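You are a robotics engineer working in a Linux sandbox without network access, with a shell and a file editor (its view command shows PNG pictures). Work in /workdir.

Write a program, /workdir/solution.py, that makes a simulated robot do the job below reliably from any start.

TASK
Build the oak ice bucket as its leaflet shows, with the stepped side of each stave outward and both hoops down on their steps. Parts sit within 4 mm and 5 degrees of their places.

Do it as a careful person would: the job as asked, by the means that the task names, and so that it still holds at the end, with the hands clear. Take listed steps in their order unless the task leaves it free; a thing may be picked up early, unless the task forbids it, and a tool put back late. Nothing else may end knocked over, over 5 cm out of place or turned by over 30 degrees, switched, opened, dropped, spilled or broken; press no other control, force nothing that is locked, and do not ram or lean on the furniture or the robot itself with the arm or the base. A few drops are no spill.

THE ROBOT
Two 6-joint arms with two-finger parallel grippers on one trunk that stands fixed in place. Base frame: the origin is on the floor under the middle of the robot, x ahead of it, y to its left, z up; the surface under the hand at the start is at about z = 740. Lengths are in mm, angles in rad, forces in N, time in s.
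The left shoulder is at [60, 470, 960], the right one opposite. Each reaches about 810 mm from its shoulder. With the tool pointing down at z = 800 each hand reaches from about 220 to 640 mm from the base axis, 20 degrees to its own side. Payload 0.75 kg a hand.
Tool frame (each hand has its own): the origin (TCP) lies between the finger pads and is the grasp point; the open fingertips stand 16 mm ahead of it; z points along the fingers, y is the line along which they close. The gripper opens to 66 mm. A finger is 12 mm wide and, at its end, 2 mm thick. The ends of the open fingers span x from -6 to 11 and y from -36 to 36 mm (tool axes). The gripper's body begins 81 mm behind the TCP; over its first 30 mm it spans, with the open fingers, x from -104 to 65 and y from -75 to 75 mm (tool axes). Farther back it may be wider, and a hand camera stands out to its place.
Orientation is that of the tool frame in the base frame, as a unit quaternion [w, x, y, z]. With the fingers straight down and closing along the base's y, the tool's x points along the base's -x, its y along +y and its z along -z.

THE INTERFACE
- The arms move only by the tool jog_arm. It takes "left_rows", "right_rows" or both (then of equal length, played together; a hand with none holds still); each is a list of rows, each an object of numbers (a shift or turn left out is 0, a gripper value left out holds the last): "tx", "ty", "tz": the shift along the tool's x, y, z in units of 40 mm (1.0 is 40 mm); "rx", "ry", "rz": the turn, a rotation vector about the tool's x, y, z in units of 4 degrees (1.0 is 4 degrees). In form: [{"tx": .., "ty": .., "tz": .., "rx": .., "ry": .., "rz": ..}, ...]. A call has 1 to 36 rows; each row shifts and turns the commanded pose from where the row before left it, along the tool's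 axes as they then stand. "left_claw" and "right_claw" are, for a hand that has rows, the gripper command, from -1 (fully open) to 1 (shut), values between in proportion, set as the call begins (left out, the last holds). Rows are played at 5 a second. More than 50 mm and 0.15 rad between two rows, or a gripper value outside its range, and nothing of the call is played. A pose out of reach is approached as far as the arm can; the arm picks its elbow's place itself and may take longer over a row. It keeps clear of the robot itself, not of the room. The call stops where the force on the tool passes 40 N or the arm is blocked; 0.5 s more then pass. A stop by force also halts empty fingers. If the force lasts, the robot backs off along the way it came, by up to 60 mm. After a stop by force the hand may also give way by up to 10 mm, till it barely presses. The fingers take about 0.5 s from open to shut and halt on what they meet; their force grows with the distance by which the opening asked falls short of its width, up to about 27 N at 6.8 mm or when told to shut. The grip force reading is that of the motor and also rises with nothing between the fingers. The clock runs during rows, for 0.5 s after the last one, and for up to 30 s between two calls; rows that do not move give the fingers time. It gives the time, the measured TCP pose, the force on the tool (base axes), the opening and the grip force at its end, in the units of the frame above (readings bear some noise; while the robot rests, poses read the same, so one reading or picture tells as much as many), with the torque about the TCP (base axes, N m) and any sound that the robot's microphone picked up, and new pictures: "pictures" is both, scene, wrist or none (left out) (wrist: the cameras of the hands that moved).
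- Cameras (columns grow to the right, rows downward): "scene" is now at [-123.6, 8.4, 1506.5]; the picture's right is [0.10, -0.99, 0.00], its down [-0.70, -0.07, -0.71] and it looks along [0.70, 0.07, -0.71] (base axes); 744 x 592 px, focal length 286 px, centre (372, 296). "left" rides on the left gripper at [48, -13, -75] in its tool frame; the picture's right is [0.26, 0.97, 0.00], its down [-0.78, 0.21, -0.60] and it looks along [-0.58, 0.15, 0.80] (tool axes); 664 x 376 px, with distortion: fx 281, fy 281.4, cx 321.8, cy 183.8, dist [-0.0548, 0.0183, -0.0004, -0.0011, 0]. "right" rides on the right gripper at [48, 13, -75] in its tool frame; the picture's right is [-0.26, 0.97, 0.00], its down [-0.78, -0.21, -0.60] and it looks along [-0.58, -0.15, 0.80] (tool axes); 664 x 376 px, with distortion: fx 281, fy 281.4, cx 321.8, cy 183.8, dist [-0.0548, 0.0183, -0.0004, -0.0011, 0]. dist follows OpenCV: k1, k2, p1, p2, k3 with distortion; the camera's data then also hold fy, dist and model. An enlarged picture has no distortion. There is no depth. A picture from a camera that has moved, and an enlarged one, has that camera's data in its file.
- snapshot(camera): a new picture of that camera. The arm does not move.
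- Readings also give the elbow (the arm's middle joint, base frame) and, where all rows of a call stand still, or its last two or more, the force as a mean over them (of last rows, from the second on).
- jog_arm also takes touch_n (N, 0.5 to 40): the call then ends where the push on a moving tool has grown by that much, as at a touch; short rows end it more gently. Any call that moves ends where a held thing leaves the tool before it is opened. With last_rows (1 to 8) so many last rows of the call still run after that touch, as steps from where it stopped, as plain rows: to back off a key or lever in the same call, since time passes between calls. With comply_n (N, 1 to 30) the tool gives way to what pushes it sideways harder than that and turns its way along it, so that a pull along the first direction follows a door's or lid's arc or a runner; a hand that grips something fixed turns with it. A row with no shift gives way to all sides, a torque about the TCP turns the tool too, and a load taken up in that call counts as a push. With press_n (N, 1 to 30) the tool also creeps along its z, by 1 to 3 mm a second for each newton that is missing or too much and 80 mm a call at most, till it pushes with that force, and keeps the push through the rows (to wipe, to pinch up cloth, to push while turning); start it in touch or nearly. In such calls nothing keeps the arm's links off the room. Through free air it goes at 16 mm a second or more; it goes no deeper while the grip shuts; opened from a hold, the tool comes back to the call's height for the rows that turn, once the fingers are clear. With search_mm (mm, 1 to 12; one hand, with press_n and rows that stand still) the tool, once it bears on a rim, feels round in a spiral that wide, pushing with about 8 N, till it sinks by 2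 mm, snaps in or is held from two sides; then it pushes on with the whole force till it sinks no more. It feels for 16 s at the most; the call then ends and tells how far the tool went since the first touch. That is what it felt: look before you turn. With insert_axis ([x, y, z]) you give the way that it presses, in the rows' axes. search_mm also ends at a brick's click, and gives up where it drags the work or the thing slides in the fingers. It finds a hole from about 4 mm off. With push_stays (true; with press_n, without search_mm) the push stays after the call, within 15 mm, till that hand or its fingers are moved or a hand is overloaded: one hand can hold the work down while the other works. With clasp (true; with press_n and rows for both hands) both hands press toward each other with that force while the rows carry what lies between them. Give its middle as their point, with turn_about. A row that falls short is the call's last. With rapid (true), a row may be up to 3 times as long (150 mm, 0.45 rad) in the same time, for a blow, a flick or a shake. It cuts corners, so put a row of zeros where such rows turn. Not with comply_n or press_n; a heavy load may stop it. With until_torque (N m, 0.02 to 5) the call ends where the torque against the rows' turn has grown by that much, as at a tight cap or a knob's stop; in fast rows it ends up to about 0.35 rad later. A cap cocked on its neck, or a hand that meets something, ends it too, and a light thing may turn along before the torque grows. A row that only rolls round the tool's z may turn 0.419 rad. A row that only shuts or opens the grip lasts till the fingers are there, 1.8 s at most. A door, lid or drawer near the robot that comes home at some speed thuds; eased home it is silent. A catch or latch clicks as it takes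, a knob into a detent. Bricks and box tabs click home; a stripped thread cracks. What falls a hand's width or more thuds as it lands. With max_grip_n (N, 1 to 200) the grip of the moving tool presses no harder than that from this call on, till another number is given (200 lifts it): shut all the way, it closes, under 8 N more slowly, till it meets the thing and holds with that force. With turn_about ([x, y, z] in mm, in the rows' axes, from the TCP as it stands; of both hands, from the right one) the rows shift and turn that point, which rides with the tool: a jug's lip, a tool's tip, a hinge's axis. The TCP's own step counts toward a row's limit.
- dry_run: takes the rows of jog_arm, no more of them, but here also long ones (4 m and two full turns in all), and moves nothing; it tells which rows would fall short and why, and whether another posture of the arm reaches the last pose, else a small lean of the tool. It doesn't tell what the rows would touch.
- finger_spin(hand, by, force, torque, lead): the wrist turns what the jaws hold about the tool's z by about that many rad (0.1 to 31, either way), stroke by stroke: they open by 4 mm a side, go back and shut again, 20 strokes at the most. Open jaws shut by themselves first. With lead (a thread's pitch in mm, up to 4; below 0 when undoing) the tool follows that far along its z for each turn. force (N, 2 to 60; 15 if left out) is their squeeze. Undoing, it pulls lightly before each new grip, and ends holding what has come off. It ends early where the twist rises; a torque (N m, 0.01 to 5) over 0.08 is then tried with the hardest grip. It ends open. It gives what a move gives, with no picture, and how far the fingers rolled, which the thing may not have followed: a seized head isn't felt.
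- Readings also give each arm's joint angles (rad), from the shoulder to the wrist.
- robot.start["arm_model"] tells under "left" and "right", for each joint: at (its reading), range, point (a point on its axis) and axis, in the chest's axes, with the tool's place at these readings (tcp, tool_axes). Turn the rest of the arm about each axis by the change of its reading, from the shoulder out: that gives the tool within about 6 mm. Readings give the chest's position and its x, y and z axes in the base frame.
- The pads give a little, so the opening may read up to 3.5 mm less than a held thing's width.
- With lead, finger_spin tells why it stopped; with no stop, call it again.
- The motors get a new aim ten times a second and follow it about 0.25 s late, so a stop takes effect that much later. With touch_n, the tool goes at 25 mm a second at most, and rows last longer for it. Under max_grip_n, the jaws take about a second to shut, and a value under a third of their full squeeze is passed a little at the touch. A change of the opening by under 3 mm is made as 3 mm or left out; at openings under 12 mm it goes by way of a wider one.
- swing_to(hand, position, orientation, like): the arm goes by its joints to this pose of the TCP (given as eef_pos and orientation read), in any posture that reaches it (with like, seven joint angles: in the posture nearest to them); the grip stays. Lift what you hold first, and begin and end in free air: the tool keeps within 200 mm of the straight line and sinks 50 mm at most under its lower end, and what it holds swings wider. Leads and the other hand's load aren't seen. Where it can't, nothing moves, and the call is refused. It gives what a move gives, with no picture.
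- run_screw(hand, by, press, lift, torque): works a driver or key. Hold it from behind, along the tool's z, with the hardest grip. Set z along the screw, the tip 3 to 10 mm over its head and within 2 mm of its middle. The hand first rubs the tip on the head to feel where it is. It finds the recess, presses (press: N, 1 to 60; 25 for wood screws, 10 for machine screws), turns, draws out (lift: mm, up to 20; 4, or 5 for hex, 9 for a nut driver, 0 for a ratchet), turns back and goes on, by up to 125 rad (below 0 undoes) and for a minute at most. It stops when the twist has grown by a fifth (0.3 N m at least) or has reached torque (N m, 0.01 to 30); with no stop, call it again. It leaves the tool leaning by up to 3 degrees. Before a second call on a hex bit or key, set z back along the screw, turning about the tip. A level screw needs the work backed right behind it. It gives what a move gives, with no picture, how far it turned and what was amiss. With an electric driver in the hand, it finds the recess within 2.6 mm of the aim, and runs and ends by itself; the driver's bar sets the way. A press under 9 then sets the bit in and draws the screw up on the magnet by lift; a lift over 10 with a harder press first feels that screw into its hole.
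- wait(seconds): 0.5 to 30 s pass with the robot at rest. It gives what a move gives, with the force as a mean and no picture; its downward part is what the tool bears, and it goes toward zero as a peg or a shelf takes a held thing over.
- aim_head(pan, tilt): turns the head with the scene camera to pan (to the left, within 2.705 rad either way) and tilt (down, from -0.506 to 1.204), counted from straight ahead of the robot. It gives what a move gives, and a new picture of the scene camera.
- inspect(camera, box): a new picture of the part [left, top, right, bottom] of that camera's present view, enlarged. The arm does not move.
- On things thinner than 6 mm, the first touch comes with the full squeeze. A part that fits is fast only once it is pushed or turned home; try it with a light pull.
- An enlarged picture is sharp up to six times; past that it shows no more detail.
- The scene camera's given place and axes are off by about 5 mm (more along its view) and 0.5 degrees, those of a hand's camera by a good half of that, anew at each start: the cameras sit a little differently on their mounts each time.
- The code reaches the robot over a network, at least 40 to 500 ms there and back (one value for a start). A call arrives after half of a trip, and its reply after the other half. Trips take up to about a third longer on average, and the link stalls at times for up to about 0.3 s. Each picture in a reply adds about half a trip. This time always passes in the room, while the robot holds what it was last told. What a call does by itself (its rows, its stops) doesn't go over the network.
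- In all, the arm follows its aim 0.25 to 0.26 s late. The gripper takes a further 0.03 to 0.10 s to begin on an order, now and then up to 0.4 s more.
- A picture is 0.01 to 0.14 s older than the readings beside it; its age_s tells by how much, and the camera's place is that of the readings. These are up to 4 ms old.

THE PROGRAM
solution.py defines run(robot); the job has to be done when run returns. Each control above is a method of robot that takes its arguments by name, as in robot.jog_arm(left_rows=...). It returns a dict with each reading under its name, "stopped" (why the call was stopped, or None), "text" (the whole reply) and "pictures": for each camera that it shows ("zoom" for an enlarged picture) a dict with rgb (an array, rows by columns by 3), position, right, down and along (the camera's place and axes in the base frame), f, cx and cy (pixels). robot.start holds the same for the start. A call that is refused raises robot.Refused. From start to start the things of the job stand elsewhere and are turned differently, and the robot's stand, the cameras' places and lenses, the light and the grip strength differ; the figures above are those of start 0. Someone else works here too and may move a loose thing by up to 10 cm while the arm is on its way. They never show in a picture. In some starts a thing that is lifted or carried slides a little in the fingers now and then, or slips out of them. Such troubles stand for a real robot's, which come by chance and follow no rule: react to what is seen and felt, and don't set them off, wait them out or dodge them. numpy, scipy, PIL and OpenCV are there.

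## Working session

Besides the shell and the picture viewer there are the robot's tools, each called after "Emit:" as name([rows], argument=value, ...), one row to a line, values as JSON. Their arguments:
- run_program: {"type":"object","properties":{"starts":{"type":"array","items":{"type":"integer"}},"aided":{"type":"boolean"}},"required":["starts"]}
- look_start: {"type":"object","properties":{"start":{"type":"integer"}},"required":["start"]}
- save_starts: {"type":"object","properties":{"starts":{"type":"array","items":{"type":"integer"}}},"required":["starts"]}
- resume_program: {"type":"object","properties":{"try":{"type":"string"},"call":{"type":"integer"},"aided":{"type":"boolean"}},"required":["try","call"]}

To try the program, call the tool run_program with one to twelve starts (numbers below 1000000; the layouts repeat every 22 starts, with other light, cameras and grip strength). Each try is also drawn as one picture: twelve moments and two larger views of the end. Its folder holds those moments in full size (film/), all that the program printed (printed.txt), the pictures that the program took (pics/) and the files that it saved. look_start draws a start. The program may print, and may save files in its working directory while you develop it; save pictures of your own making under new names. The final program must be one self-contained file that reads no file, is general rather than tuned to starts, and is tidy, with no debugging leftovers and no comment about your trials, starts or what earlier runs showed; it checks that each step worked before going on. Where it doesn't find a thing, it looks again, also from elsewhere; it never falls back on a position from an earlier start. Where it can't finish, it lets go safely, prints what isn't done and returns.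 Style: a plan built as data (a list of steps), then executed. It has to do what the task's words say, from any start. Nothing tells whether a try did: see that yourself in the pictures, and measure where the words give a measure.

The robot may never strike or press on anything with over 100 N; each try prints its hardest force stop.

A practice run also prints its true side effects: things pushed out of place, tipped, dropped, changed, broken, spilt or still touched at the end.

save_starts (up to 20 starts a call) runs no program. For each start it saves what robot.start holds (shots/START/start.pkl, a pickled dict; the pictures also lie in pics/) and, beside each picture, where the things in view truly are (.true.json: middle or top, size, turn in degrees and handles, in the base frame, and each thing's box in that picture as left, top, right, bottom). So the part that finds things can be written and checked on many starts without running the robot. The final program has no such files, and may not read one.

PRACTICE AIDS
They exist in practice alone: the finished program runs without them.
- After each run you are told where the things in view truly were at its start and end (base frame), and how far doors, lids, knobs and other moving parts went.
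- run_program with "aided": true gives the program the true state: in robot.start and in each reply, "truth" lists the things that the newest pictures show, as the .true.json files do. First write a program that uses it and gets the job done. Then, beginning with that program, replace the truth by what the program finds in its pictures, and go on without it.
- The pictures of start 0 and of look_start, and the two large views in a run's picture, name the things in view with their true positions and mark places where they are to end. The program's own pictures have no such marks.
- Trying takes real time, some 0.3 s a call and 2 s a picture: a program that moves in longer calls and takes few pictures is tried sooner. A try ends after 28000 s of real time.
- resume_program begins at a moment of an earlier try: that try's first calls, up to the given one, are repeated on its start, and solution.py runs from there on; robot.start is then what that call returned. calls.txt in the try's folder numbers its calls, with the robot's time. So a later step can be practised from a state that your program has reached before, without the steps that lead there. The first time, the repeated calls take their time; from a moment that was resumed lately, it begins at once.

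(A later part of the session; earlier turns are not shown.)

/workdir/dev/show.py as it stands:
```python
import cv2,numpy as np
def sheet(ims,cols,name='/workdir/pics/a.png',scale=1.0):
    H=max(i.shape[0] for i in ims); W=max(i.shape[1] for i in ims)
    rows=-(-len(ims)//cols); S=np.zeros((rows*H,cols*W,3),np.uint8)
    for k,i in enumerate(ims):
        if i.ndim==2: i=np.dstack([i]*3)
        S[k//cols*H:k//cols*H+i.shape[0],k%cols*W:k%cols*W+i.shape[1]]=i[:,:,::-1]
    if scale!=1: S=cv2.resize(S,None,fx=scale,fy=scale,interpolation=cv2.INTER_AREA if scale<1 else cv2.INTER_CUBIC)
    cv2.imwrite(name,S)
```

Emit:
run_program(starts=[34,35,36,37,38,39,40,41,44,45,46,47], aided=true)

```text
start 34: the program ran to its end; ended at 694 s after 337 calls; force stops 0; side effects: none; picture: runs/026_start34/film.png
truly, at the start (base frame, mm): bucket bottom middle [383.0, 40.0, 753.0], turned 118.0 degrees; oak stave middle [374.0, 220.0, 771.0], turned 70.0 degrees; oak stave middle [383.0, 296.0, 812.0], turned -90.0 degrees; oak stave middle [496.0, 379.0, 753.0], turned -175.0 degrees; oak stave middle [356.0, 454.0, 746.0], turned -151.0 degrees; oak stave middle [277.0, 351.0, 746.0], turned -95.0 degrees; oak stave middle [457.0, 296.0, 812.0], turned -90.0 degrees; oak stave middle [491.0, 290.0, 809.0], turned -163.0 degrees; oak stave middle [440.0, 261.0, 809.0], turned -78.0 degrees; oak stave middle [467.0, 359.0, 771.0], turned -87.0 degrees; oak stave middle [531.0, 225.0, 771.0], turned -95.0 degrees; oak stave middle [581.0, 149.0, 747.0], turned 120.0 degrees; oak stave middle [533.0, 188.0, 812.0], turned -89.0 degrees; black hoop middle [537.0, -190.0, 757.0], turned -90.0 degrees; brass hoop middle [355.0, -346.0, 757.0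], turned -78.0 degrees; steel liner middle [509.0, -351.0, 802.0], turned 4.0 degrees
truly, at the end (base frame, mm): bucket bottom middle [383.0, 40.0, 753.0], turned 118.0 degrees; oak stave middle [374.0, 220.0, 771.0], turned 70.0 degrees; oak stave middle [383.0, 296.0, 812.0], turned -90.0 degrees; oak stave middle [496.0, 379.0, 753.0], turned -175.0 degrees; oak stave middle [356.0, 454.0, 746.0], turned -151.0 degrees; oak stave middle [277.0, 351.0, 746.0], turned -95.0 degrees; oak stave middle [457.0, 296.0, 812.0], turned -90.0 degrees; oak stave middle [491.0, 290.0, 809.0], turned -163.0 degrees; oak stave middle [440.0, 261.0, 809.0], turned -78.0 degrees; oak stave middle [467.0, 359.0, 771.0], turned -87.0 degrees; oak stave middle [531.0, 225.0, 771.0], turned -95.0 degrees; oak stave middle [581.0, 149.0, 747.0], turned 120.0 degrees; oak stave middle [533.0, 188.0, 812.0], turned -89.0 degrees; black hoop middle [331.0, -684.0, 788.0], turned -49.0 degrees; brass hoop middle [331.0, -684.0, 797.0], turned -80.0 degrees; steel liner middle [539.0, -254.0, 803.0], turned -15.0 degrees
got FAILED get1
filled 0 mounted 0 t 694 calls 337 cpu 195 rss 483

start 35: the program ran to its end; ended at 807 s after 329 calls; force stops 0; side effects: none; picture: runs/026_start35/film.png
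truly, at the start (base frame, mm): bucket bottom middle [416.0, 30.0, 753.0], turned 58.0 degrees; oak stave middle [368.0, 445.0, 756.0], turned -75.0 degrees; oak stave middle [375.0, 240.0, 771.0], turned -50.0 degrees; oak stave middle [546.0, 154.0, 753.0], turned 117.0 degrees; oak stave middle [269.0, 259.0, 746.0], turned -95.0 degrees; oak stave middle [473.0, 270.0, 769.0], turned 136.0 degrees; oak stave middle [376.0, 340.0, 768.0], turned -104.0 degrees; oak stave middle [498.0, 293.0, 754.0], turned 4.0 degrees; oak stave middle [468.0, 208.0, 768.0], turned 104.0 degrees; oak stave middle [558.0, 428.0, 747.0], turned -100.0 degrees; oak stave middle [535.0, 309.0, 812.0], turned -90.0 degrees; oak stave middle [403.0, 457.0, 746.0], turned -149.0 degrees; oak stave middle [623.0, 117.0, 746.0], turned 53.0 degrees; black hoop middle [553.0, -178.0, 757.0], turned -89.0 degrees; brass hoop middle [358.0, -323.0, 757.0], turned -79.0 degrees; steel liner middle [539.0, -335.0, 802.0], turned -166.0 degrees
truly, at the end (base frame, mm): bucket bottom middle [416.0, 30.0, 753.0], turned 58.0 degrees; oak stave middle [365.0, 445.0, 756.0], turned -76.0 degrees; oak stave middle [375.0, 240.0, 771.0], turned -50.0 degrees; oak stave middle [546.0, 154.0, 753.0], turned 117.0 degrees; oak stave middle [269.0, 259.0, 746.0], turned -95.0 degrees; oak stave middle [473.0, 270.0, 769.0], turned 136.0 degrees; oak stave middle [376.0, 340.0, 768.0], turned -104.0 degrees; oak stave middle [498.0, 293.0, 754.0], turned 4.0 degrees; oak stave middle [468.0, 208.0, 768.0], turned 104.0 degrees; oak stave middle [558.0, 428.0, 747.0], turned -100.0 degrees; oak stave middle [535.0, 309.0, 812.0], turned -90.0 degrees; oak stave middle [403.0, 457.0, 746.0], turned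 -149.0 degrees; oak stave middle [623.0, 117.0, 746.0], turned 53.0 degrees; black hoop middle [329.0, -691.0, 788.0], turned -2.0 degrees; brass hoop middle [332.0, -690.0, 803.0], turned -83.0 degrees; steel liner middle [279.0, 104.0, 795.0], turned 75.0 degrees
got got FAILED get
filled 0 mounted 0 t 807 calls 324 cpu 208 rss 487

start 36: the program ran to its end; ended at 739 s after 337 calls; force stops 0; side effects: none; picture: runs/026_start36/film.png
truly, at the start (base frame, mm): bucket bottom middle [436.0, -28.0, 753.0], turned 49.0 degrees; oak stave middle [338.0, 371.0, 746.0], turned -180.0 degrees; oak stave middle [464.0, 273.0, 774.0], turned 11.0 degrees; oak stave middle [626.0, 105.0, 750.0], turned 151.0 degrees; oak stave middle [380.0, 217.0, 746.0], turned -179.0 degrees; oak stave middle [509.0, 407.0, 747.0], turned -65.0 degrees; oak stave middle [512.0, 98.0, 752.0], turned -90.0 degrees; oak stave middle [517.0, 313.0, 771.0], turned -90.0 degrees; oak stave middle [623.0, 272.0, 761.0], turned 124.0 degrees; oak stave middle [650.0, 413.0, 747.0], turned -58.0 degrees; oak stave middle [596.0, 369.0, 757.0], turned -85.0 degrees; oak stave middle [390.0, 409.0, 746.0], turned -158.0 degrees; oak stave middle [546.0, 216.0, 755.0], turned 0.0 degrees; black hoop middle [587.0, -240.0, 757.0], turned -90.0 degrees; brass hoop middle [433.0, -400.0, 757.0], turned -90.0 degrees; steel liner middle [579.0, -388.0, 802.0], turned -96.0 degrees
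truly, at the end (base frame, mm): bucket bottom middle [436.0, -28.0, 753.0], turned 49.0 degrees; oak stave middle [338.0, 371.0, 746.0], turned -180.0 degrees; oak stave middle [464.0, 273.0, 774.0], turned 11.0 degrees; oak stave middle [626.0, 105.0, 750.0], turned 151.0 degrees; oak stave middle [380.0, 217.0, 746.0], turned -179.0 degrees; oak stave middle [509.0, 407.0, 747.0], turned -65.0 degrees; oak stave middle [512.0, 98.0, 752.0], turned -90.0 degrees; oak stave middle [517.0, 313.0, 771.0], turned -90.0 degrees; oak stave middle [623.0, 272.0, 761.0], turned 124.0 degrees; oak stave middle [650.0, 413.0, 747.0], turned -58.0 degrees; oak stave middle [596.0, 369.0, 757.0], turned -85.0 degrees; oak stave middle [390.0, 409.0, 746.0], turned -158.0 degrees; oak stave middle [546.0, 216.0, 755.0], turned 0.0 degrees; black hoop middle [328.0, -692.0, 788.0], turned 0.0 degrees; brass hoop middle [328.0, -691.0, 802.0], turned -98.0 degrees; steel liner middle [577.0, -382.0, 802.0], turned 109.0 degrees
got got got got got got filled 0 mounted 0 t 739 calls 337 cpu 148 rss 485

start 37: the program ran to its end; ended at 558 s after 247 calls; force stops 0; side effects: bu hoop low on the floor; picture: runs/026_start37/film.png
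truly, at the start (base frame, mm): bucket bottom middle [381.0, 74.0, 753.0], turned 158.0 degrees; oak stave middle [464.0, 345.0, 768.0], turned 87.0 degrees; oak stave middle [382.0, 389.0, 768.0], turned 96.0 degrees; oak stave middle [286.0, 306.0, 747.0], turned 89.0 degrees; oak stave middle [623.0, 286.0, 751.0], turned -91.0 degrees; oak stave middle [582.0, 495.0, 746.0], turned 138.0 degrees; oak stave middle [501.0, 369.0, 754.0], turned 178.0 degrees; oak stave middle [337.0, 430.0, 749.0], turned -41.0 degrees; oak stave middle [428.0, 213.0, 753.0], turned 9.0 degrees; oak stave middle [485.0, 458.0, 754.0], turned -67.0 degrees; oak stave middle [534.0, 348.0, 812.0], turned -90.0 degrees; oak stave middle [431.0, 517.0, 746.0], turned -179.0 degrees; oak stave middle [556.0, 240.0, 771.0], turned -68.0 degrees; black hoop middle [530.0, -139.0, 757.0], turned -89.0 degrees; brass hoop middle [387.0, -309.0, 757.0], turned -90.0 degrees; steel liner middle [542.0, -304.0, 802.0], turned -89.0 degrees
truly, at the end (base frame, mm): bucket bottom middle [381.0, 74.0, 753.0], turned 158.0 degrees; oak stave middle [464.0, 345.0, 768.0], turned 87.0 degrees; oak stave middle [382.0, 389.0, 768.0], turned 96.0 degrees; oak stave middle [286.0, 306.0, 747.0], turned 89.0 degrees; oak stave middle [623.0, 286.0, 751.0], turned -91.0 degrees; oak stave middle [582.0, 495.0, 746.0], turned 138.0 degrees; oak stave middle [501.0, 369.0, 754.0], turned 178.0 degrees; oak stave middle [337.0, 430.0, 749.0], turned -41.0 degrees; oak stave middle [428.0, 213.0, 753.0], turned 9.0 degrees; oak stave middle [485.0, 458.0, 754.0], turned -67.0 degrees; oak stave middle [534.0, 348.0, 812.0], turned -90.0 degrees; oak stave middle [431.0, 517.0, 746.0], turned -179.0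 degrees; oak stave middle [556.0, 240.0, 771.0], turned -68.0 degrees; black hoop middle [130.0, -734.0, 9.0], turned -136.0 degrees; brass hoop middle [333.0, -691.0, 788.0], turned -96.0 degrees; steel liner middle [541.0, -302.0, 802.0], turned 149.0 degrees
got got got got got got filled 0 mounted 0 t 557 calls 247 cpu 79 rss 489

start 38: the program ran to its end; ended at 536 s after 251 calls; force stops 0; side effects: none; picture: runs/026_start38/film.png
truly, at the start (base frame, mm): bucket bottom middle [590.0, -92.0, 753.0], turned -124.0 degrees; oak stave middle [376.0, 258.0, 747.0], turned -15.0 degrees; oak stave middle [473.0, 283.0, 752.0], turned -4.0 degrees; oak stave middle [618.0, 203.0, 766.0], turned -120.0 degrees; oak stave middle [464.0, 318.0, 760.0], turned -91.0 degrees; oak stave middle [336.0, 120.0, 747.0], turned 136.0 degrees; oak stave middle [514.0, 83.0, 771.0], turned -87.0 degrees; oak stave middle [632.0, 36.0, 747.0], turned -78.0 degrees; oak stave middle [535.0, 139.0, 771.0], turned -85.0 degrees; oak stave middle [583.0, 260.0, 812.0], turned -91.0 degrees; oak stave middle [411.0, 234.0, 770.0], turned 89.0 degrees; oak stave middle [548.0, 216.0, 755.0], turned 6.0 degrees; oak stave middle [611.0, 358.0, 746.0], turned 164.0 degrees; black hoop middle [587.0, -290.0, 757.0], turned -90.0 degrees; brass hoop middle [366.0, -455.0, 757.0], turned -81.0 degrees; steel liner middle [555.0, -462.0, 802.0], turned 15.0 degrees
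truly, at the end (base frame, mm): bucket bottom middle [590.0, -92.0, 753.0], turned -124.0 degrees; oak stave middle [376.0, 258.0, 747.0], turned -15.0 degrees; oak stave middle [473.0, 283.0, 752.0], turned -4.0 degrees; oak stave middle [618.0, 203.0, 766.0], turned -120.0 degrees; oak stave middle [464.0, 318.0, 760.0], turned -91.0 degrees; oak stave middle [336.0, 120.0, 747.0], turned 136.0 degrees; oak stave middle [514.0, 83.0, 771.0], turned -87.0 degrees; oak stave middle [632.0, 36.0, 747.0], turned -78.0 degrees; oak stave middle [535.0, 139.0, 771.0], turned -85.0 degrees; oak stave middle [583.0, 260.0, 812.0], turned -91.0 degrees; oak stave middle [411.0, 234.0, 770.0], turned 89.0 degrees; oak stave middle [548.0, 216.0, 755.0], turned 6.0 degrees; oak stave middle [611.0, 358.0, 746.0], turned 164.0 degrees; black hoop middle [322.0, -693.0, 787.0], turned -19.0 degrees; brass hoop middle [326.0, -690.0, 803.0], turned -84.0 degrees; steel liner middle [555.0, -461.0, 802.0], turned 135.0 degrees
got got got got got got filled 0 mounted 0 t 536 calls 251 cpu 81 rss 490

start 39: the program ran to its end; ended at 718 s after 335 calls; force stops 0; side effects: bu hoop low on the floor; picture: runs/026_start39/film.png
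truly, at the start (base frame, mm): bucket bottom middle [463.0, 27.0, 753.0], turned 168.0 degrees; oak stave middle [550.0, 449.0, 747.0], turned -40.0 degrees; oak stave middle [455.0, 359.0, 771.0], turned -38.0 degrees; oak stave middle [395.0, 243.0, 812.0], turned -85.0 degrees; oak stave middle [405.0, 150.0, 767.0], turned 2.0 degrees; oak stave middle [365.0, 424.0, 747.0], turned 54.0 degrees; oak stave middle [465.0, 298.0, 812.0], turned -87.0 degrees; oak stave middle [469.0, 230.0, 776.0], turned 118.0 degrees; oak stave middle [347.0, 273.0, 750.0], turned 176.0 degrees; oak stave middle [527.0, 252.0, 809.0], turned -82.0 degrees; oak stave middle [453.0, 161.0, 761.0], turned -160.0 degrees; oak stave middle [547.0, 253.0, 812.0], turned -86.0 degrees; oak stave middle [287.0, 240.0, 747.0], turned 165.0 degrees; black hoop middle [537.0, -190.0, 757.0], turned -90.0 degrees; brass hoop middle [338.0, -355.0, 757.0], turned -13.0 degrees; steel liner middle [545.0, -355.0, 802.0], turned -90.0 degrees
truly, at the end (base frame, mm): bucket bottom middle [463.0, 27.0, 753.0], turned 168.0 degrees; oak stave middle [550.0, 449.0, 747.0], turned -40.0 degrees; oak stave middle [455.0, 359.0, 771.0], turned -38.0 degrees; oak stave middle [395.0, 243.0, 812.0], turned -85.0 degrees; oak stave middle [405.0, 150.0, 767.0], turned 2.0 degrees; oak stave middle [365.0, 424.0, 747.0], turned 54.0 degrees; oak stave middle [465.0, 298.0, 812.0], turned -87.0 degrees; oak stave middle [469.0, 230.0, 776.0], turned 118.0 degrees; oak stave middle [347.0, 273.0, 750.0], turned 176.0 degrees; oak stave middle [527.0, 252.0, 809.0], turned -82.0 degrees; oak stave middle [453.0, 161.0, 761.0], turned -160.0 degrees; oak stave middle [547.0, 253.0, 812.0], turned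 -86.0 degrees; oak stave middle [287.0, 240.0, 747.0], turned 165.0 degrees; black hoop middle [98.0, -755.0, 9.0], turned -128.0 degrees; brass hoop middle [309.0, -689.0, 788.0], turned 70.0 degrees; steel liner middle [552.0, -205.0, 803.0], turned -2.0 degrees
got FAILED get1
filled 0 mounted 0 t 718 calls 335 cpu 202 rss 484

start 40: the program ran to its end; ended at 793 s after 307 calls; force stops 0; side effects: bu hoop low on the floor; bu hoop high on the floor; picture: runs/026_start40/film.png
truly, at the start (base frame, mm): bucket bottom middle [524.0, -18.0, 753.0], turned 110.0 degrees; oak stave middle [432.0, 358.0, 746.0], turned -173.0 degrees; oak stave middle [489.0, 435.0, 746.0], turned -153.0 degrees; oak stave middle [376.0, 223.0, 747.0], turned 85.0 degrees; oak stave middle [363.0, 173.0, 746.0], turned -97.0 degrees; oak stave middle [566.0, 286.0, 771.0], turned 26.0 degrees; oak stave middle [523.0, 269.0, 754.0], turned 179.0 degrees; oak stave middle [618.0, 300.0, 809.0], turned -70.0 degrees; oak stave middle [614.0, 375.0, 746.0], turned 142.0 degrees; oak stave middle [641.0, 285.0, 812.0], turned -93.0 degrees; oak stave middle [672.0, 174.0, 765.0], turned -94.0 degrees; oak stave middle [445.0, 173.0, 755.0], turned -11.0 degrees; oak stave middle [575.0, 147.0, 771.0], turned -102.0 degrees; black hoop middle [614.0, -223.0, 757.0], turned -91.0 degrees; brass hoop middle [458.0, -382.0, 757.0], turned -91.0 degrees; steel liner middle [620.0, -388.0, 802.0], turned -91.0 degrees
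truly, at the end (base frame, mm): bucket bottom middle [524.0, -18.0, 753.0], turned 110.0 degrees; oak stave middle [432.0, 358.0, 746.0], turned -173.0 degrees; oak stave middle [489.0, 435.0, 746.0], turned -153.0 degrees; oak stave middle [376.0, 223.0, 747.0], turned 85.0 degrees; oak stave middle [363.0, 173.0, 746.0], turned -97.0 degrees; oak stave middle [566.0, 286.0, 771.0], turned 26.0 degrees; oak stave middle [523.0, 269.0, 754.0], turned 179.0 degrees; oak stave middle [618.0, 300.0, 809.0], turned -70.0 degrees; oak stave middle [614.0, 375.0, 746.0], turned 142.0 degrees; oak stave middle [641.0, 285.0, 812.0], turned -93.0 degrees; oak stave middle [672.0, 174.0, 765.0], turned -94.0 degrees; oak stave middle [445.0, 173.0, 755.0], turned -11.0 degrees; oak stave middle [575.0, 147.0, 771.0], turned -102.0 degrees; black hoop middle [-96.0, -686.0, 9.0], turned -84.0 degrees; steel liner middle [623.0, -388.0, 802.0], turned 138.0 degrees; bucket lid middle [452.0, -217.0, 769.0], turned -91.0 degrees
got got got got got got filled 0 mounted 0 t 792 calls 307 cpu 145 rss 489

start 41: the program ran to its end; ended at 620 s after 258 calls; force stops 0; side effects: none; picture: runs/026_start41/film.png
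truly, at the start (base frame, mm): bucket bottom middle [417.0, 113.0, 753.0], turned -99.0 degrees; oak stave middle [373.0, 565.0, 747.0], turned 15.0 degrees; oak stave middle [397.0, 397.0, 812.0], turned -91.0 degrees; oak stave middle [397.0, 345.0, 812.0], turned -91.0 degrees; oak stave middle [363.0, 196.0, 747.0], turned 140.0 degrees; oak stave middle [289.0, 402.0, 746.0], turned -78.0 degrees; oak stave middle [472.0, 396.0, 812.0], turned -91.0 degrees; oak stave middle [472.0, 344.0, 812.0], turned -91.0 degrees; oak stave middle [450.0, 206.0, 762.0], turned -38.0 degrees; oak stave middle [437.0, 449.0, 754.0], turned -178.0 degrees; oak stave middle [544.0, 509.0, 750.0], turned 131.0 degrees; oak stave middle [638.0, 264.0, 774.0], turned -49.0 degrees; oak stave middle [435.0, 286.0, 752.0], turned 177.0 degrees; black hoop middle [501.0, -80.0, 757.0], turned -87.0 degrees; brass hoop middle [356.0, -248.0, 757.0], turned -87.0 degrees; steel liner middle [518.0, -244.0, 802.0], turned -87.0 degrees
truly, at the end (base frame, mm): bucket bottom middle [417.0, 113.0, 753.0], turned -99.0 degrees; oak stave middle [373.0, 565.0, 747.0], turned 15.0 degrees; oak stave middle [397.0, 397.0, 812.0], turned -91.0 degrees; oak stave middle [397.0, 345.0, 812.0], turned -91.0 degrees; oak stave middle [363.0, 196.0, 747.0], turned 140.0 degrees; oak stave middle [289.0, 402.0, 746.0], turned -78.0 degrees; oak stave middle [472.0, 396.0, 812.0], turned -91.0 degrees; oak stave middle [472.0, 344.0, 812.0], turned -91.0 degrees; oak stave middle [450.0, 206.0, 762.0], turned -38.0 degrees; oak stave middle [437.0, 449.0, 754.0], turned -178.0 degrees; oak stave middle [544.0, 509.0, 750.0], turned 131.0 degrees; oak stave middle [638.0, 264.0, 774.0],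 turned -49.0 degrees; oak stave middle [435.0, 286.0, 752.0], turned 177.0 degrees; black hoop middle [312.0, -677.0, 775.0], turned -57.0 degrees; brass hoop middle [296.0, -726.0, 774.0], turned -92.0 degrees; steel liner middle [518.0, -216.0, 802.0], turned -74.0 degrees
got got got got got got filled 0 mounted 0 t 620 calls 258 cpu 104 rss 483

start 44: the program ran to its end; ended at 674 s after 289 calls; force stops 0; side effects: bu hoop low on the floor; bu hoop high on the floor; picture: runs/026_start44/film.png
truly, at the start (base frame, mm): bucket bottom middle [526.0, 29.0, 753.0], turned -96.0 degrees; oak stave middle [479.0, 325.0, 771.0], turned 98.0 degrees; oak stave middle [553.0, 405.0, 760.0], turned -53.0 degrees; oak stave middle [482.0, 243.0, 812.0], turned -90.0 degrees; oak stave middle [482.0, 192.0, 812.0], turned -90.0 degrees; oak stave middle [611.0, 456.0, 746.0], turned 112.0 degrees; oak stave middle [609.0, 392.0, 762.0], turned -36.0 degrees; oak stave middle [356.0, 330.0, 747.0], turned 152.0 degrees; oak stave middle [379.0, 274.0, 751.0], turned -160.0 degrees; oak stave middle [633.0, 348.0, 812.0], turned -90.0 degrees; oak stave middle [454.0, 288.0, 762.0], turned -86.0 degrees; oak stave middle [632.0, 244.0, 812.0], turned -90.0 degrees; oak stave middle [650.0, 97.0, 747.0], turned -149.0 degrees; black hoop middle [608.0, -189.0, 757.0], turned -91.0 degrees; brass hoop middle [452.0, -347.0, 757.0], turned -91.0 degrees; steel liner middle [614.0, -354.0, 802.0], turned -91.0 degrees
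truly, at the end (base frame, mm): bucket bottom middle [526.0, 29.0, 753.0], turned -96.0 degrees; oak stave middle [479.0, 325.0, 771.0], turned 98.0 degrees; oak stave middle [553.0, 405.0, 760.0], turned -53.0 degrees; oak stave middle [482.0, 243.0, 812.0], turned -90.0 degrees; oak stave middle [482.0, 192.0, 812.0], turned -90.0 degrees; oak stave middle [611.0, 456.0, 746.0], turned 112.0 degrees; oak stave middle [609.0, 392.0, 762.0], turned -36.0 degrees; oak stave middle [356.0, 330.0, 747.0], turned 152.0 degrees; oak stave middle [379.0, 274.0, 751.0], turned -160.0 degrees; oak stave middle [633.0, 348.0, 812.0], turned -90.0 degrees; oak stave middle [454.0, 288.0, 762.0], turned -86.0 degrees; oak stave middle [632.0, 244.0, 812.0], turned -90.0 degrees; oak stave middle [650.0, 97.0, 747.0], turned -149.0 degrees; black hoop middle [149.0, -621.0, 9.0], turned -89.0 degrees; brass hoop middle [188.0, -653.0, 23.0], turned -103.0 degrees; steel liner middle [614.0, -354.0, 802.0], turned 120.0 degrees
got got got got got got filled 0 mounted 0 t 674 calls 289 cpu 139 rss 486

start 45: the program ran to its end; ended at 286 s after 142 calls; force stops 0; side effects: none; picture: runs/026_start45/film.png
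truly, at the start (base frame, mm): bucket bottom middle [555.0, 77.0, 753.0], turned -80.0 degrees; oak stave middle [452.0, 347.0, 768.0], turned -143.0 degrees; oak stave middle [544.0, 420.0, 753.0], turned -178.0 degrees; oak stave middle [391.0, 274.0, 760.0], turned 96.0 degrees; oak stave middle [505.0, 421.0, 768.0], turned 120.0 degrees; oak stave middle [376.0, 417.0, 752.0], turned 147.0 degrees; oak stave middle [304.0, 482.0, 747.0], turned 93.0 degrees; oak stave middle [489.0, 287.0, 770.0], turned 176.0 degrees; oak stave middle [577.0, 242.0, 768.0], turned -102.0 degrees; oak stave middle [695.0, 407.0, 756.0], turned -97.0 degrees; oak stave middle [582.0, 347.0, 812.0], turned -89.0 degrees; oak stave middle [595.0, 307.0, 769.0], turned 78.0 degrees; oak stave middle [528.0, 321.0, 770.0], turned 25.0 degrees; black hoop middle [599.0, -120.0, 757.0], turned -173.0 degrees; brass hoop middle [365.0, -289.0, 757.0], turned 81.0 degrees; steel liner middle [596.0, -304.0, 802.0], turned -90.0 degrees
truly, at the end (base frame, mm): bucket bottom middle [555.0, 77.0, 753.0], turned -80.0 degrees; oak stave middle [452.0, 347.0, 768.0], turned -143.0 degrees; oak stave middle [544.0, 420.0, 753.0], turned -178.0 degrees; oak stave middle [391.0, 274.0, 760.0], turned 96.0 degrees; oak stave middle [505.0, 421.0, 768.0], turned 120.0 degrees; oak stave middle [376.0, 417.0, 752.0], turned 147.0 degrees; oak stave middle [304.0, 482.0, 747.0], turned 93.0 degrees; oak stave middle [489.0, 287.0, 770.0], turned 176.0 degrees; oak stave middle [577.0, 242.0, 768.0], turned -102.0 degrees; oak stave middle [695.0, 407.0, 756.0], turned -97.0 degrees; oak stave middle [582.0, 347.0, 812.0], turned -89.0 degrees; oak stave middle [595.0, 307.0, 769.0], turned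 78.0 degrees; oak stave middle [528.0, 321.0, 770.0], turned 25.0 degrees; black hoop middle [338.0, -687.0, 776.0], turned -170.0 degrees; brass hoop middle [331.0, -693.0, 789.0], turned 175.0 degrees; steel liner middle [596.0, -304.0, 802.0], turned -90.0 degrees
FAILED get0
filled 0 mounted 0 t 286 calls 142 cpu 27 rss 247

start 46: the program ran to its end; ended at 580 s after 260 calls; force stops 0; side effects: none; picture: runs/026_start46/film.png
truly, at the start (base frame, mm): bucket bottom middle [439.0, 112.0, 753.0], turned 51.0 degrees; oak stave middle [555.0, 503.0, 756.0], turned -81.0 degrees; oak stave middle [307.0, 225.0, 756.0], turned 139.0 degrees; oak stave middle [635.0, 252.0, 767.0], turned 87.0 degrees; oak stave middle [460.0, 431.0, 775.0], turned -110.0 degrees; oak stave middle [451.0, 376.0, 771.0], turned -62.0 degrees; oak stave middle [332.0, 341.0, 748.0], turned 178.0 degrees; oak stave middle [469.0, 304.0, 773.0], turned 95.0 degrees; oak stave middle [555.0, 303.0, 771.0], turned -101.0 degrees; oak stave middle [345.0, 400.0, 765.0], turned 88.0 degrees; oak stave middle [532.0, 396.0, 812.0], turned -90.0 degrees; oak stave middle [532.0, 345.0, 812.0], turned -89.0 degrees; oak stave middle [333.0, 484.0, 746.0], turned 165.0 degrees; black hoop middle [537.0, -90.0, 757.0], turned -90.0 degrees; brass hoop middle [327.0, -257.0, 757.0], turned -172.0 degrees; steel liner middle [545.0, -255.0, 802.0], turned -90.0 degrees
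truly, at the end (base frame, mm): bucket bottom middle [439.0, 112.0, 753.0], turned 51.0 degrees; oak stave middle [555.0, 503.0, 756.0], turned -81.0 degrees; oak stave middle [307.0, 225.0, 756.0], turned 139.0 degrees; oak stave middle [635.0, 252.0, 767.0], turned 87.0 degrees; oak stave middle [460.0, 431.0, 775.0], turned -110.0 degrees; oak stave middle [451.0, 376.0, 771.0], turned -62.0 degrees; oak stave middle [332.0, 341.0, 748.0], turned 178.0 degrees; oak stave middle [469.0, 304.0, 773.0], turned 95.0 degrees; oak stave middle [555.0, 303.0, 771.0], turned -101.0 degrees; oak stave middle [345.0, 400.0, 765.0], turned 88.0 degrees; oak stave middle [532.0, 396.0, 812.0], turned -90.0 degrees; oak stave middle [532.0, 345.0, 812.0], turned -89.0 degrees; oak stave middle [333.0, 484.0, 746.0], turned 165.0 degrees; black hoop middle [305.0, -710.0, 771.0], turned -74.0 degrees; brass hoop middle [304.0, -714.0, 783.0], turned -172.0 degrees; steel liner middle [543.0, -255.0, 802.0], turned 16.0 degrees
got got got got got got filled 0 mounted 0 t 580 calls 260 cpu 103 rss 491

start 47: the program ran to its end; ended at 531 s after 244 calls; force stops 0; side effects: bu hoop low on the floor; picture: runs/026_start47/film.png
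truly, at the start (base frame, mm): bucket bottom middle [520.0, -19.0, 753.0], turned -8.0 degrees; oak stave middle [335.0, 327.0, 750.0], turned 142.0 degrees; oak stave middle [460.0, 373.0, 747.0], turned -59.0 degrees; oak stave middle [464.0, 181.0, 779.0], turned -88.0 degrees; oak stave middle [276.0, 199.0, 746.0], turned -108.0 degrees; oak stave middle [458.0, 298.0, 812.0], turned -91.0 degrees; oak stave middle [526.0, 114.0, 769.0], turned 170.0 degrees; oak stave middle [402.0, 45.0, 746.0], turned 24.0 degrees; oak stave middle [420.0, 311.0, 760.0], turned 7.0 degrees; oak stave middle [501.0, 309.0, 752.0], turned -3.0 degrees; oak stave middle [532.0, 195.0, 779.0], turned -112.0 degrees; oak stave middle [343.0, 218.0, 757.0], turned 30.0 degrees; oak stave middle [448.0, 155.0, 771.0], turned 89.0 degrees; black hoop middle [548.0, -243.0, 757.0], turned -92.0 degrees; brass hoop middle [390.0, -398.0, 757.0], turned -92.0 degrees; steel liner middle [552.0, -408.0, 802.0], turned -92.0 degrees
truly, at the end (base frame, mm): bucket bottom middle [520.0, -19.0, 753.0], turned -8.0 degrees; oak stave middle [335.0, 327.0, 750.0], turned 142.0 degrees; oak stave middle [460.0, 373.0, 747.0], turned -59.0 degrees; oak stave middle [464.0, 181.0, 779.0], turned -88.0 degrees; oak stave middle [276.0, 199.0, 746.0], turned -108.0 degrees; oak stave middle [458.0, 298.0, 812.0], turned -91.0 degrees; oak stave middle [526.0, 114.0, 769.0], turned 170.0 degrees; oak stave middle [402.0, 45.0, 746.0], turned 24.0 degrees; oak stave middle [420.0, 311.0, 760.0], turned 7.0 degrees; oak stave middle [501.0, 309.0, 752.0], turned -3.0 degrees; oak stave middle [532.0, 195.0, 779.0], turned -112.0 degrees; oak stave middle [343.0, 218.0, 757.0], turned 30.0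 degrees; oak stave middle [448.0, 155.0, 771.0], turned 89.0 degrees; black hoop middle [186.0, -831.0, 9.0], turned -142.0 degrees; brass hoop middle [332.0, -686.0, 788.0], turned -17.0 degrees; steel liner middle [553.0, -410.0, 802.0], turned 20.0 degrees
got got got got got got filled 0 mounted 0 t 531 calls 244 cpu 76 rss 483
```

```bash
cd /workdir/runs; for s in 34 35 39 45; do echo "== $s"; awk '/===== get0/{p=1} p' 026_start$s/trace.txt | grep -v "ckpt\|bottom \|reach \|inhand\|find_bucket\|> recover\|> take_round\|shut" | cut -c1-150 | head -44; done
```

```text
== 34
 111   216 ===== get0 cpu 25
 114   220 < round_grip Grip(0.2 right w3/29 z[  2   0 -10]) cpu0.1
 117   228     take_round 0.82 [ 509.4 -355.6  750.2] yaw -2 tilt 0 ny 0.00
 124   237   held right w2.6 G [ -7.8  52.6 107.6] z [ 2.  -0.  -9.8] y [  0.4 -10.    0.1]
 124   237 GOT
 124   237 ===== drop cpu 28
 126   242 FAULT drop [ 512.4 -351.1  881.8] yaw -5 tilt 2 ny 0.04
 128   246 ===== get1 cpu 28
 145   273 > tell_ends [ 525.3 -311.5  800.8] [ 3.4  9.4 -0. ]
 148   301 < tell_ends [ 523.4 -311.4  805. ] [ 3.4  9.4 -0. ]
 148   301 > stand_up [ 523.4 -311.4  805. ] [ 3.4  9.4 -0. ]
 159   321 < stand_up [ 523.4 -311.4  805. ] [ 3.4  9.4 -0. ]
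 159   321 PRINT get1: the steel liner could not be gripped as it lay 
 179   348 > tell_ends [ 525.4 -311.4  801.5] [ 3.4  9.4 -0. ]
 182   374 < tell_ends [ 524.1 -311.4  804.4] [ 3.5  9.4 -0. ]
 182   374 > stand_up [ 524.1 -311.4  804.4] [ 3.5  9.4 -0. ]
 193   393 < stand_up [ 524.1 -311.4  804.4] [ 3.5  9.4 -0. ]
 193   393 PRINT get1: the steel liner could not be gripped as it lay 
 213   420 > tell_ends [ 525.6 -311.5  801. ] [ 3.5  9.4 -0. ]
 216   448 < tell_ends [ 524.1 -311.2  804.1] [ 3.5  9.4 -0. ]
 216   448 > stand_up [ 524.1 -311.2  804.1] [ 3.5  9.4 -0. ]
 227   466 < stand_up [ 524.1 -311.2  804.1] [ 3.5  9.4 -0. ]
 227   466 PRINT get1: the steel liner could not be gripped as it lay 
 247   493 > tell_ends [ 525.5 -311.3  801.4] [ 3.4  9.4 -0. ]
 250   521 < tell_ends [ 524.2 -311.1  804.3] [ 3.4  9.4 -0. ]
 250   521 > stand_up [ 524.2 -311.1  804.3] [ 3.4  9.4 -0. ]
 261   539 < stand_up [ 524.2 -311.1  804.3] [ 3.4  9.4 -0. ]
 261   539 PRINT get1: the steel liner could not be gripped as it lay 
 281   567 > tell_ends [ 566.2 -207.9  798.3] [-3.4 -9.4  0. ]
 284   592 < tell_ends [ 524.3 -311.1  804.4] [ 3.4  9.4 -0. ]
 284   592 > stand_up [ 524.3 -311.1  804.4] [ 3.4  9.4 -0. ]
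 295   611 < stand_up [ 524.3 -311.1  804.4] [ 3.4  9.4 -0. ]
 295   611 PRINT get1: the steel liner could not be gripped as it lay 
 315   638 > tell_ends [ 526.7 -312.1  800. ] [ 2.8  9.6 -0. ]
 318   664 < tell_ends [ 524.3 -311.7  804.1] [ 2.8  9.6 -0. ]
 318   664 > stand_up [ 524.3 -311.7  804.1] [ 2.8  9.6 -0. ]
 329   683 < stand_up [ 524.3 -311.7  804.1] [ 2.8  9.6 -0. ]
 329   683 PRINT get1: the steel liner could not be gripped as it lay 
 329   683 FAILED
== 35
 112   239 ===== get0 cpu 25
 115   244 < round_grip Grip(0.5 right w3/29 z[-2 -3 -9]) cpu0.1
 118   249     take_round 0.76 [ 539.6 -337.7  748.9] yaw -1 tilt 0 ny -0.00
 125   260   held right w3.4 G [-35.9  38.9 108.1] z [-2.3 -3.1 -9.2] y [-7.6  6.5 -0.3]
 125   260 GOT
 125   260 ===== drop cpu 27
 127   266 FAULT drop [ 522.1 -291.8  856.9] yaw 11 tilt 2 ny 0.03
 129   270 ===== get1 cpu 27
 146   299 > tell_ends [ 507.2 -249.   803.3] [-3.   9.5  0. ]
 149   331 < tell_ends [ 507.8 -249.6  803.4] [-3.   9.6 -0.1]
 149   331 < round_grip Grip(1.4 left w3/29 z[ 5 -9  0]) cpu0.1
 153   343     take_round 0.79 [ 509.5 -248.4  802.4] yaw 17 tilt 90 ny -0.83
 160   354   held left w3.1 G [ 34.8 -42.5 106.2] z [ 2.   1.5 -9.7] y [ 7.2 -6.9  0.4]
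 160   354 GOT
 160   354 ===== home cpu 61
 160   354 > put_down left
 167   382 ===== get cpu 68
 186   419 > tell_ends [335.2  89.5 795.5] [-9.7  2.5 -0.2]
 189   444 < tell_ends [334.6  89.3 795.3] [-9.7  2.5 -0.1]
 189   444 < round_grip Grip(0.0 left w3/29 z[10 -2  0]) cpu0.2
 190   453 TEXT left hand out of reach, approached as far as the arm can: row 35 (row 35: the arm would meet the robot's body; short by 3.0 mm and 0.0
 191   454 TEXT left hand out of reach, approached as far as the arm can: row 1 (row 1: the arm would meet the robot's body; short by 27.0 mm and 0.0 
 191   454 REFUSED swing_to it found no way there; nothing moved
 192   454     take_round 0.68 [338.2  88.2 793.9] yaw 95 tilt 91 ny -0.03
 193   456 TEXT left hand out of reach, approached as far as the arm can: row 1 (row 1: the arm would meet the robot's body; short by 15.0 mm and 0.01
 194   457 TEXT left hand out of reach, approached as far as the arm can: row 1 (row 1: the arm would meet the robot's body; short by 15.0 mm and 0.01
 195   458 TEXT left hand out of reach, approached as far as the arm can: row 1 (row 1: the arm would meet the robot's body; short by 13.0 mm and 0.01
 195   458 PRINT get: the fingers did not get to the steel liner 
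 216   498 > tell_ends [334.2  89.5 797.1] [-9.7  2.5 -0.1]
 219   530 < tell_ends [334.8  89.4 795.6] [-9.7  2.5 -0.1]
 219   530 < round_grip Grip(0.0 left w3/29 z[10 -2  0]) cpu0.2
 221   543 TEXT left hand out of reach, approached as far as the arm can: row 15 (row 15: the arm would meet the robot's body; short by 16.0 mm and 0.
 221   543 REFUSED swing_to it found no way there; nothing moved
 222   543     take_round 0.55 [335.7  88.9 794.2] yaw 76 tilt 90 ny -0.58
 223   545 TEXT left hand out of reach, approached as far as the arm can: row 1 (row 1: the arm would meet the robot's body; short by 12.0 mm and 0.0 
 224   546 TEXT left hand out of reach, approached as far as the arm can: row 1 (row 1: the arm would meet the robot's body; short by 15.0 mm and 0.01
 225   547 TEXT left hand out of reach, approached as far as the arm can: row 1 (row 1: the arm would meet the robot's body; short by 13.0 mm and 0.01
 225   547 PRINT get: the fingers did not get to the steel liner 
 246   588 > tell_ends [334.7  89.5 796. ] [-9.7  2.5 -0.1]
 249   619 < tell_ends [334.4  89.5 795.6] [-9.7  2.5 -0.1]
 249   619 < round_grip Grip(0.0 left w3/29 z[10 -2  0]) cpu0.2
 250   628 TEXT left hand out of reach, approached as far as the arm can: row 36 (row 36: the arm would meet the robot's body; short by 9.0 mm and 0.0
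 251   630 TEXT left hand out of reach, approached as far as the arm can: row 1 (row 1: the arm would meet the robot's body; short by 27.0 mm and 0.0 
 251   630 REFUSED swing_to it found no way there; nothing moved
== 39
 108   225 ===== get0 cpu 21
 111   230 < round_grip Grip(1.1 right w3/29 z[-1 -5 -8]) cpu0.1
 114   235     take_round 0.75 [ 556.5 -346.1  747.7] yaw 0 tilt 0 ny -0.00
 122   246   held right w2.7 G [-44.4  27.6 107.4] z [-2.4 -5.1 -8.3] y [-9.   4.3 -0. ]
 122   246 GOT
 122   246 ===== drop cpu 24
 124   252 FAULT drop [ 538.6 -279.2  865.1] yaw 12 tilt 2 ny 0.02
 126   256 ===== get1 cpu 24
 143   281 > tell_ends [ 558.5 -244.   803.2] [ 5.6  8.3 -0. ]
 146   309 < tell_ends [ 560.  -244.8  803.1] [ 5.5  8.3 -0. ]
 146   309 > stand_up [ 560.  -244.8  803.1] [ 5.5  8.3 -0. ]
 157   328 < stand_up [ 560.  -244.8  803.1] [ 5.5  8.3 -0. ]
 157   328 PRINT get1: the steel liner could not be gripped as it lay 
 177   356 > tell_ends [ 566.7 -241.9  794.9] [4.1 9.1 0.8]
 180   385 < tell_ends [ 558.9 -244.8  803. ] [ 4.8  8.8 -0. ]
 180   385 > stand_up [ 558.9 -244.8  803. ] [ 4.8  8.8 -0. ]
 191   403 < stand_up [ 558.9 -244.8  803. ] [ 4.8  8.8 -0. ]
 191   403 PRINT get1: the steel liner could not be gripped as it lay 
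 211   432 > tell_ends [ 607.2 -146.4  801.2] [-4.6 -8.9  0.3]
 214   460 < tell_ends [ 559.1 -244.5  802.8] [ 4.4  9.  -0. ]
 214   460 > stand_up [ 559.1 -244.5  802.8] [ 4.4  9.  -0. ]
 225   479 < stand_up [ 559.1 -244.5  802.8] [ 4.4  9.  -0. ]
 225   479 PRINT get1: the steel liner could not be gripped as it lay 
 245   507 > tell_ends [ 558.9 -245.4  802. ] [ 3.5  9.4 -0. ]
 248   537 < tell_ends [ 559.4 -245.8  802.8] [ 3.5  9.4 -0. ]
 248   537 > stand_up [ 559.4 -245.8  802.8] [ 3.5  9.4 -0. ]
 259   556 < stand_up [ 559.4 -245.8  802.8] [ 3.5  9.4 -0. ]
 259   556 PRINT get1: the steel liner could not be gripped as it lay 
 279   584 > tell_ends [ 557.3 -248.2  803.4] [ 0.2 10.  -0. ]
 282   612 < tell_ends [ 560.5 -249.2  802.1] [ 0.2 10.   0. ]
 282   612 > stand_up [ 560.5 -249.2  802.1] [ 0.2 10.   0. ]
 293   631 < stand_up [ 560.5 -249.2  802.1] [ 0.2 10.   0. ]
 293   631 PRINT get1: the steel liner could not be gripped as it lay 
 313   660 > tell_ends [ 557.5 -248.4  804.1] [-0.1 10.   0. ]
 316   688 < tell_ends [ 561.1 -249.3  802.9] [-0.1 10.   0. ]
 316   688 > stand_up [ 561.1 -249.3  802.9] [-0.1 10.   0. ]
 327   707 < stand_up [ 561.1 -249.3  802.9] [-0.1 10.   0. ]
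 327   707 PRINT get1: the steel liner could not be gripped as it lay 
 327   707 FAILED
== 45
 107   241 ===== get0 cpu 21
 110   250 PRINT get0: the steel liner could not be gripped as it lay 
 116   255 PRINT get0: the steel liner could not be gripped as it lay 
 122   262 PRINT get0: the steel liner could not be gripped as it lay 
 128   268 PRINT get0: the steel liner could not be gripped as it lay 
 134   275 PRINT get0: the steel liner could not be gripped as it lay 
 134   275 FAILED
```

```bash
cd /workdir/runs; for s in 36 37 38 40 41 44 46 47; do echo "== $s"; grep "FAULT\|PRINT\|> stand_up\|< tell_ends\|GOT\|STOP" 026_start$s/trace.txt | sed 's/^ *\([0-9]*\) *[0-9]* /\1 /; s/the steel liner/L/; s/could not be gripped as it lay/nogrip/' | cut -c1-75 | tr '\n' '|'; echo; done
```

```text
== 36
126 PRINT get0: the cameras do not show what the right hand should hold |133 PRINT get0: the cameras do not show what the right hand should hold |140 PRINT get0: the cameras do not show what the right hand should hold |164 GOT|166 FAULT drop [ 587.4 -274.8  854.6] yaw -7 tilt 1 ny 0.01|188 < tell_ends [ 623.  -261.8  803. ] [ 7.9  6.1 -0. ]|188 > stand_up [ 623.  -261.8  803. ] [ 7.9  6.1 -0. ]|199 PRINT get1: L nogrip |215 GOT|234 GOT|236 FAULT [ 570.6 -331.9  802.3] heading 2.5|258 < tell_ends [ 543.8 -319.8  798.1] [-8.1  5.1  3. ]|268 PRINT get2: the cameras do not show what the right hand should hold |275 GOT|294 GOT|296 FAULT [ 535.  -276.   802.3] heading -1.0|318 < tell_ends [ 546.2 -276.3  788.9] [ 4.2 -6.9  5.9]|329 GOT|
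== 37
127 GOT|129 FAULT drop [ 500.4 -208.7  869.9] yaw 13 tilt 2 ny 0.03|151 < tell_ends [ 480.7 -169.8  805.2] [-4.2  9.1 -0.1]|162 GOT|184 GOT|186 FAULT [ 553.8 -231.6  802.3] heading 2.4|202 GOT|221 GOT|223 FAULT [ 482.8 -260.2  802.3] heading -0.7|239 GOT|
== 38
118 PRINT get0: L is not where it was seen |134 GOT|136 FAULT drop [ 598.7 -354.4  844.5] yaw 10 tilt 2 ny 0.03|151 GOT|170 GOT|172 FAULT [ 532.  -386.6  802.3] heading 1.4|188 GOT|208 GOT|210 FAULT [ 536.1 -378.3  802.3] heading -1.1|232 < tell_ends [ 554.6 -410.   803.2] [ 2.1 -9.8 -0. ]|243 GOT|
== 40
82 STOP jog_arm stopped in row 5 (right hand): the held thing left the tool|82 PRINT black: what the right hand held has slipped out |130 PRINT get0: the fingers did not get to L |147 GOT|149 FAULT drop [ 591.5 -297.8  860.8] yaw 3 tilt 2 ny 0.03|171 < tell_ends [ 561.5 -491.4  794.5] [-10.   -0.3  -0. ]|183 GOT|203 GOT|205 FAULT [ 596.2 -324.9  802.3] heading 2.8|227 < tell_ends [ 365.6 -456.9  847.2] [-3.9 -4.8 -7.9]|227 PRINT get2: L nogrip |250 < tell_ends [ 518.2 -494.7  793.9] [-10.    0.1   0. ]|262 GOT|282 GOT|284 FAULT [ 585.2 -361.3  802.3] heading -0.9|299 GOT|
== 41
119 GOT|121 FAULT drop [ 487.7 -102.9  878.9] yaw -3 tilt 2 ny 0.03|143 < tell_ends [458.7 -70.3 805. ] [-3.4  9.4 -0.2]|154 GOT|177 GOT|180 FAULT [ 512.4 -188.7  802.3] heading 2.3|195 GOT|214 GOT|216 FAULT [ 504.  -169.4  802.3] heading -1.1|238 < tell_ends [ 529.2 -200.7  805.8] [ 4.3 -9.   0. ]|250 GOT|
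== 44
121 GOT|123 FAULT drop [ 608.4 -335.7  842.3] yaw 5 tilt 2 ny -0.01|145 < tell_ends [ 560.7 -342.9  803.7] [-9.9 -1.4  0. ]|155 GOT|174 GOT|177 FAULT [ 589.6 -336.6  802.3] heading 2.2|199 < tell_ends [ 583.8 -330.8  790. ] [-5.1  6.2  6. ]|210 GOT|230 GOT|232 FAULT [ 590.2 -319.9  802.3] heading -0.8|254 < tell_ends [ 638.1 -320.8  803.4] [ 6.8 -7.3 -0. ]|254 > stand_up [ 638.1 -320.8  803.4] [ 6.8 -7.3 -0. ]|265 PRINT get3: L nogrip |281 GOT|
== 46
125 GOT|127 FAULT drop [ 509.5 -139.7  831.7] yaw -7 tilt 3 ny -0.05|149 < tell_ends [ 500.6 -185.4  800.9] [-2.  -9.8  0. ]|160 GOT|180 GOT|182 FAULT [ 519.5 -117.7  802.3] heading -1.4|204 < tell_ends [ 517.5 -161.9  801. ] [ -0.2 -10.   -0. ]|215 GOT|235 GOT|237 FAULT [ 507.9 -139.7  802.3] heading -1.0|252 GOT|
== 47
126 GOT|128 FAULT drop [ 535.9 -310.3  877.3] yaw 17 tilt 2 ny 0.03|150 < tell_ends [ 533.6 -265.3  803.2] [-0.5 10.  -0.1]|161 GOT|182 GOT|184 FAULT [ 489.3 -289.9  802.3] heading -1.1|200 GOT|219 GOT|221 FAULT [ 517.5 -282.4  802.3] heading -0.9|236 GOT|
```

```bash
cd /workdir/runs; awk '/===== get0/{p=1} p' 026_start36/trace.txt | cut -c1-170 | head -34; cd ../dev; S=0.7 C=3 python see.py 026_start36 118 125 126 132 133
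```

```text
 113   240 ===== get0 cpu 26
 113   240 ckpt step
 116   244 ckpt take_round
 116   244 > take_round steel liner
 116   244 < round_grip Grip(0.0 right w3/29 z[  0   0 -10]) cpu0.1
 119   252     take_round 0.77 [ 583.3 -389.3  748.6] yaw 0 tilt 0 ny -0.00
 122   257     reach right [-0.1 -0.3 -0.1  0.   0.1  0.1]
 122   257     reach right [-0.1 -0.3 -0.1  0.   0.1  0.1]
 123   259     shut right 0.0
 126   261 PRINT get0: the cameras do not show what the right hand should hold 
 126   261 ckpt recover
 126   261 > recover 1
 131   272     find_bucket 0.82 [442.3 -27.7 765.6] yaw -11 tilt 0 ny 0.00
 131   272 bottom [442.3 -27.7 765.6] yaw -11 tilt 0 ny 0.00
 133   272 PRINT get0: the cameras do not show what the right hand should hold 
 133   272 ckpt recover
 133   272 > recover 2
 138   279     find_bucket 0.82 [442.3 -27.7 765.6] yaw -11 tilt 0 ny 0.00
 138   279 bottom [442.3 -27.7 765.6] yaw -11 tilt 0 ny 0.00
 140   279 PRINT get0: the cameras do not show what the right hand should hold 
 140   279 ckpt recover
 140   279 > recover 3
 145   287     find_bucket 0.82 [442.3 -27.7 765.6] yaw -11 tilt 0 ny 0.00
 145   287 bottom [442.3 -27.7 765.6] yaw -11 tilt 0 ny 0.00
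 145   287 > put_down right
 154   306 ckpt take_round
 154   306 > take_round steel liner
 154   306 < round_grip Grip(0.0 right w3/29 z[  0   0 -10]) cpu0.1
 157   313     take_round 0.77 [ 596.1 -292.   748.5] yaw -1 tilt 0 ny -0.00
 160   319     reach right [-0.5  1.5  0.1 -0.   0.1  0. ]
 160   319     reach right [-0.5  1.5  0.1 -0.   0.1  0. ]
 161   321     shut right 2.3
 164   323   inhand  0.70/149[ 0.1  1.6 -0.6  0.4  0.2 -5.9] 0.85/835[-0.5  2.  -0.1  0.4  0.1 -6. ]
 164   323   held right w2.7 G [-49.6  17.8 105.8] z [  0.   -0.1 -10. ] y [ 9.1 -4.2  0. ]Traceback (most recent call last):
  File "/workdir/dev/see.py", line 47, in <module>
    if im is None: im=cv2.resize(pic(run,c)['rgb'],None,fx=sc,fy=sc)
                                 ~~~^^^^^^^
  File "/workdir/dev/see.py", line 16, in pic
    f=fs[ins.index(call)-len(ins)]
         ~~~~~~~~~^^^^^^
ValueError: 118 is not in list
```

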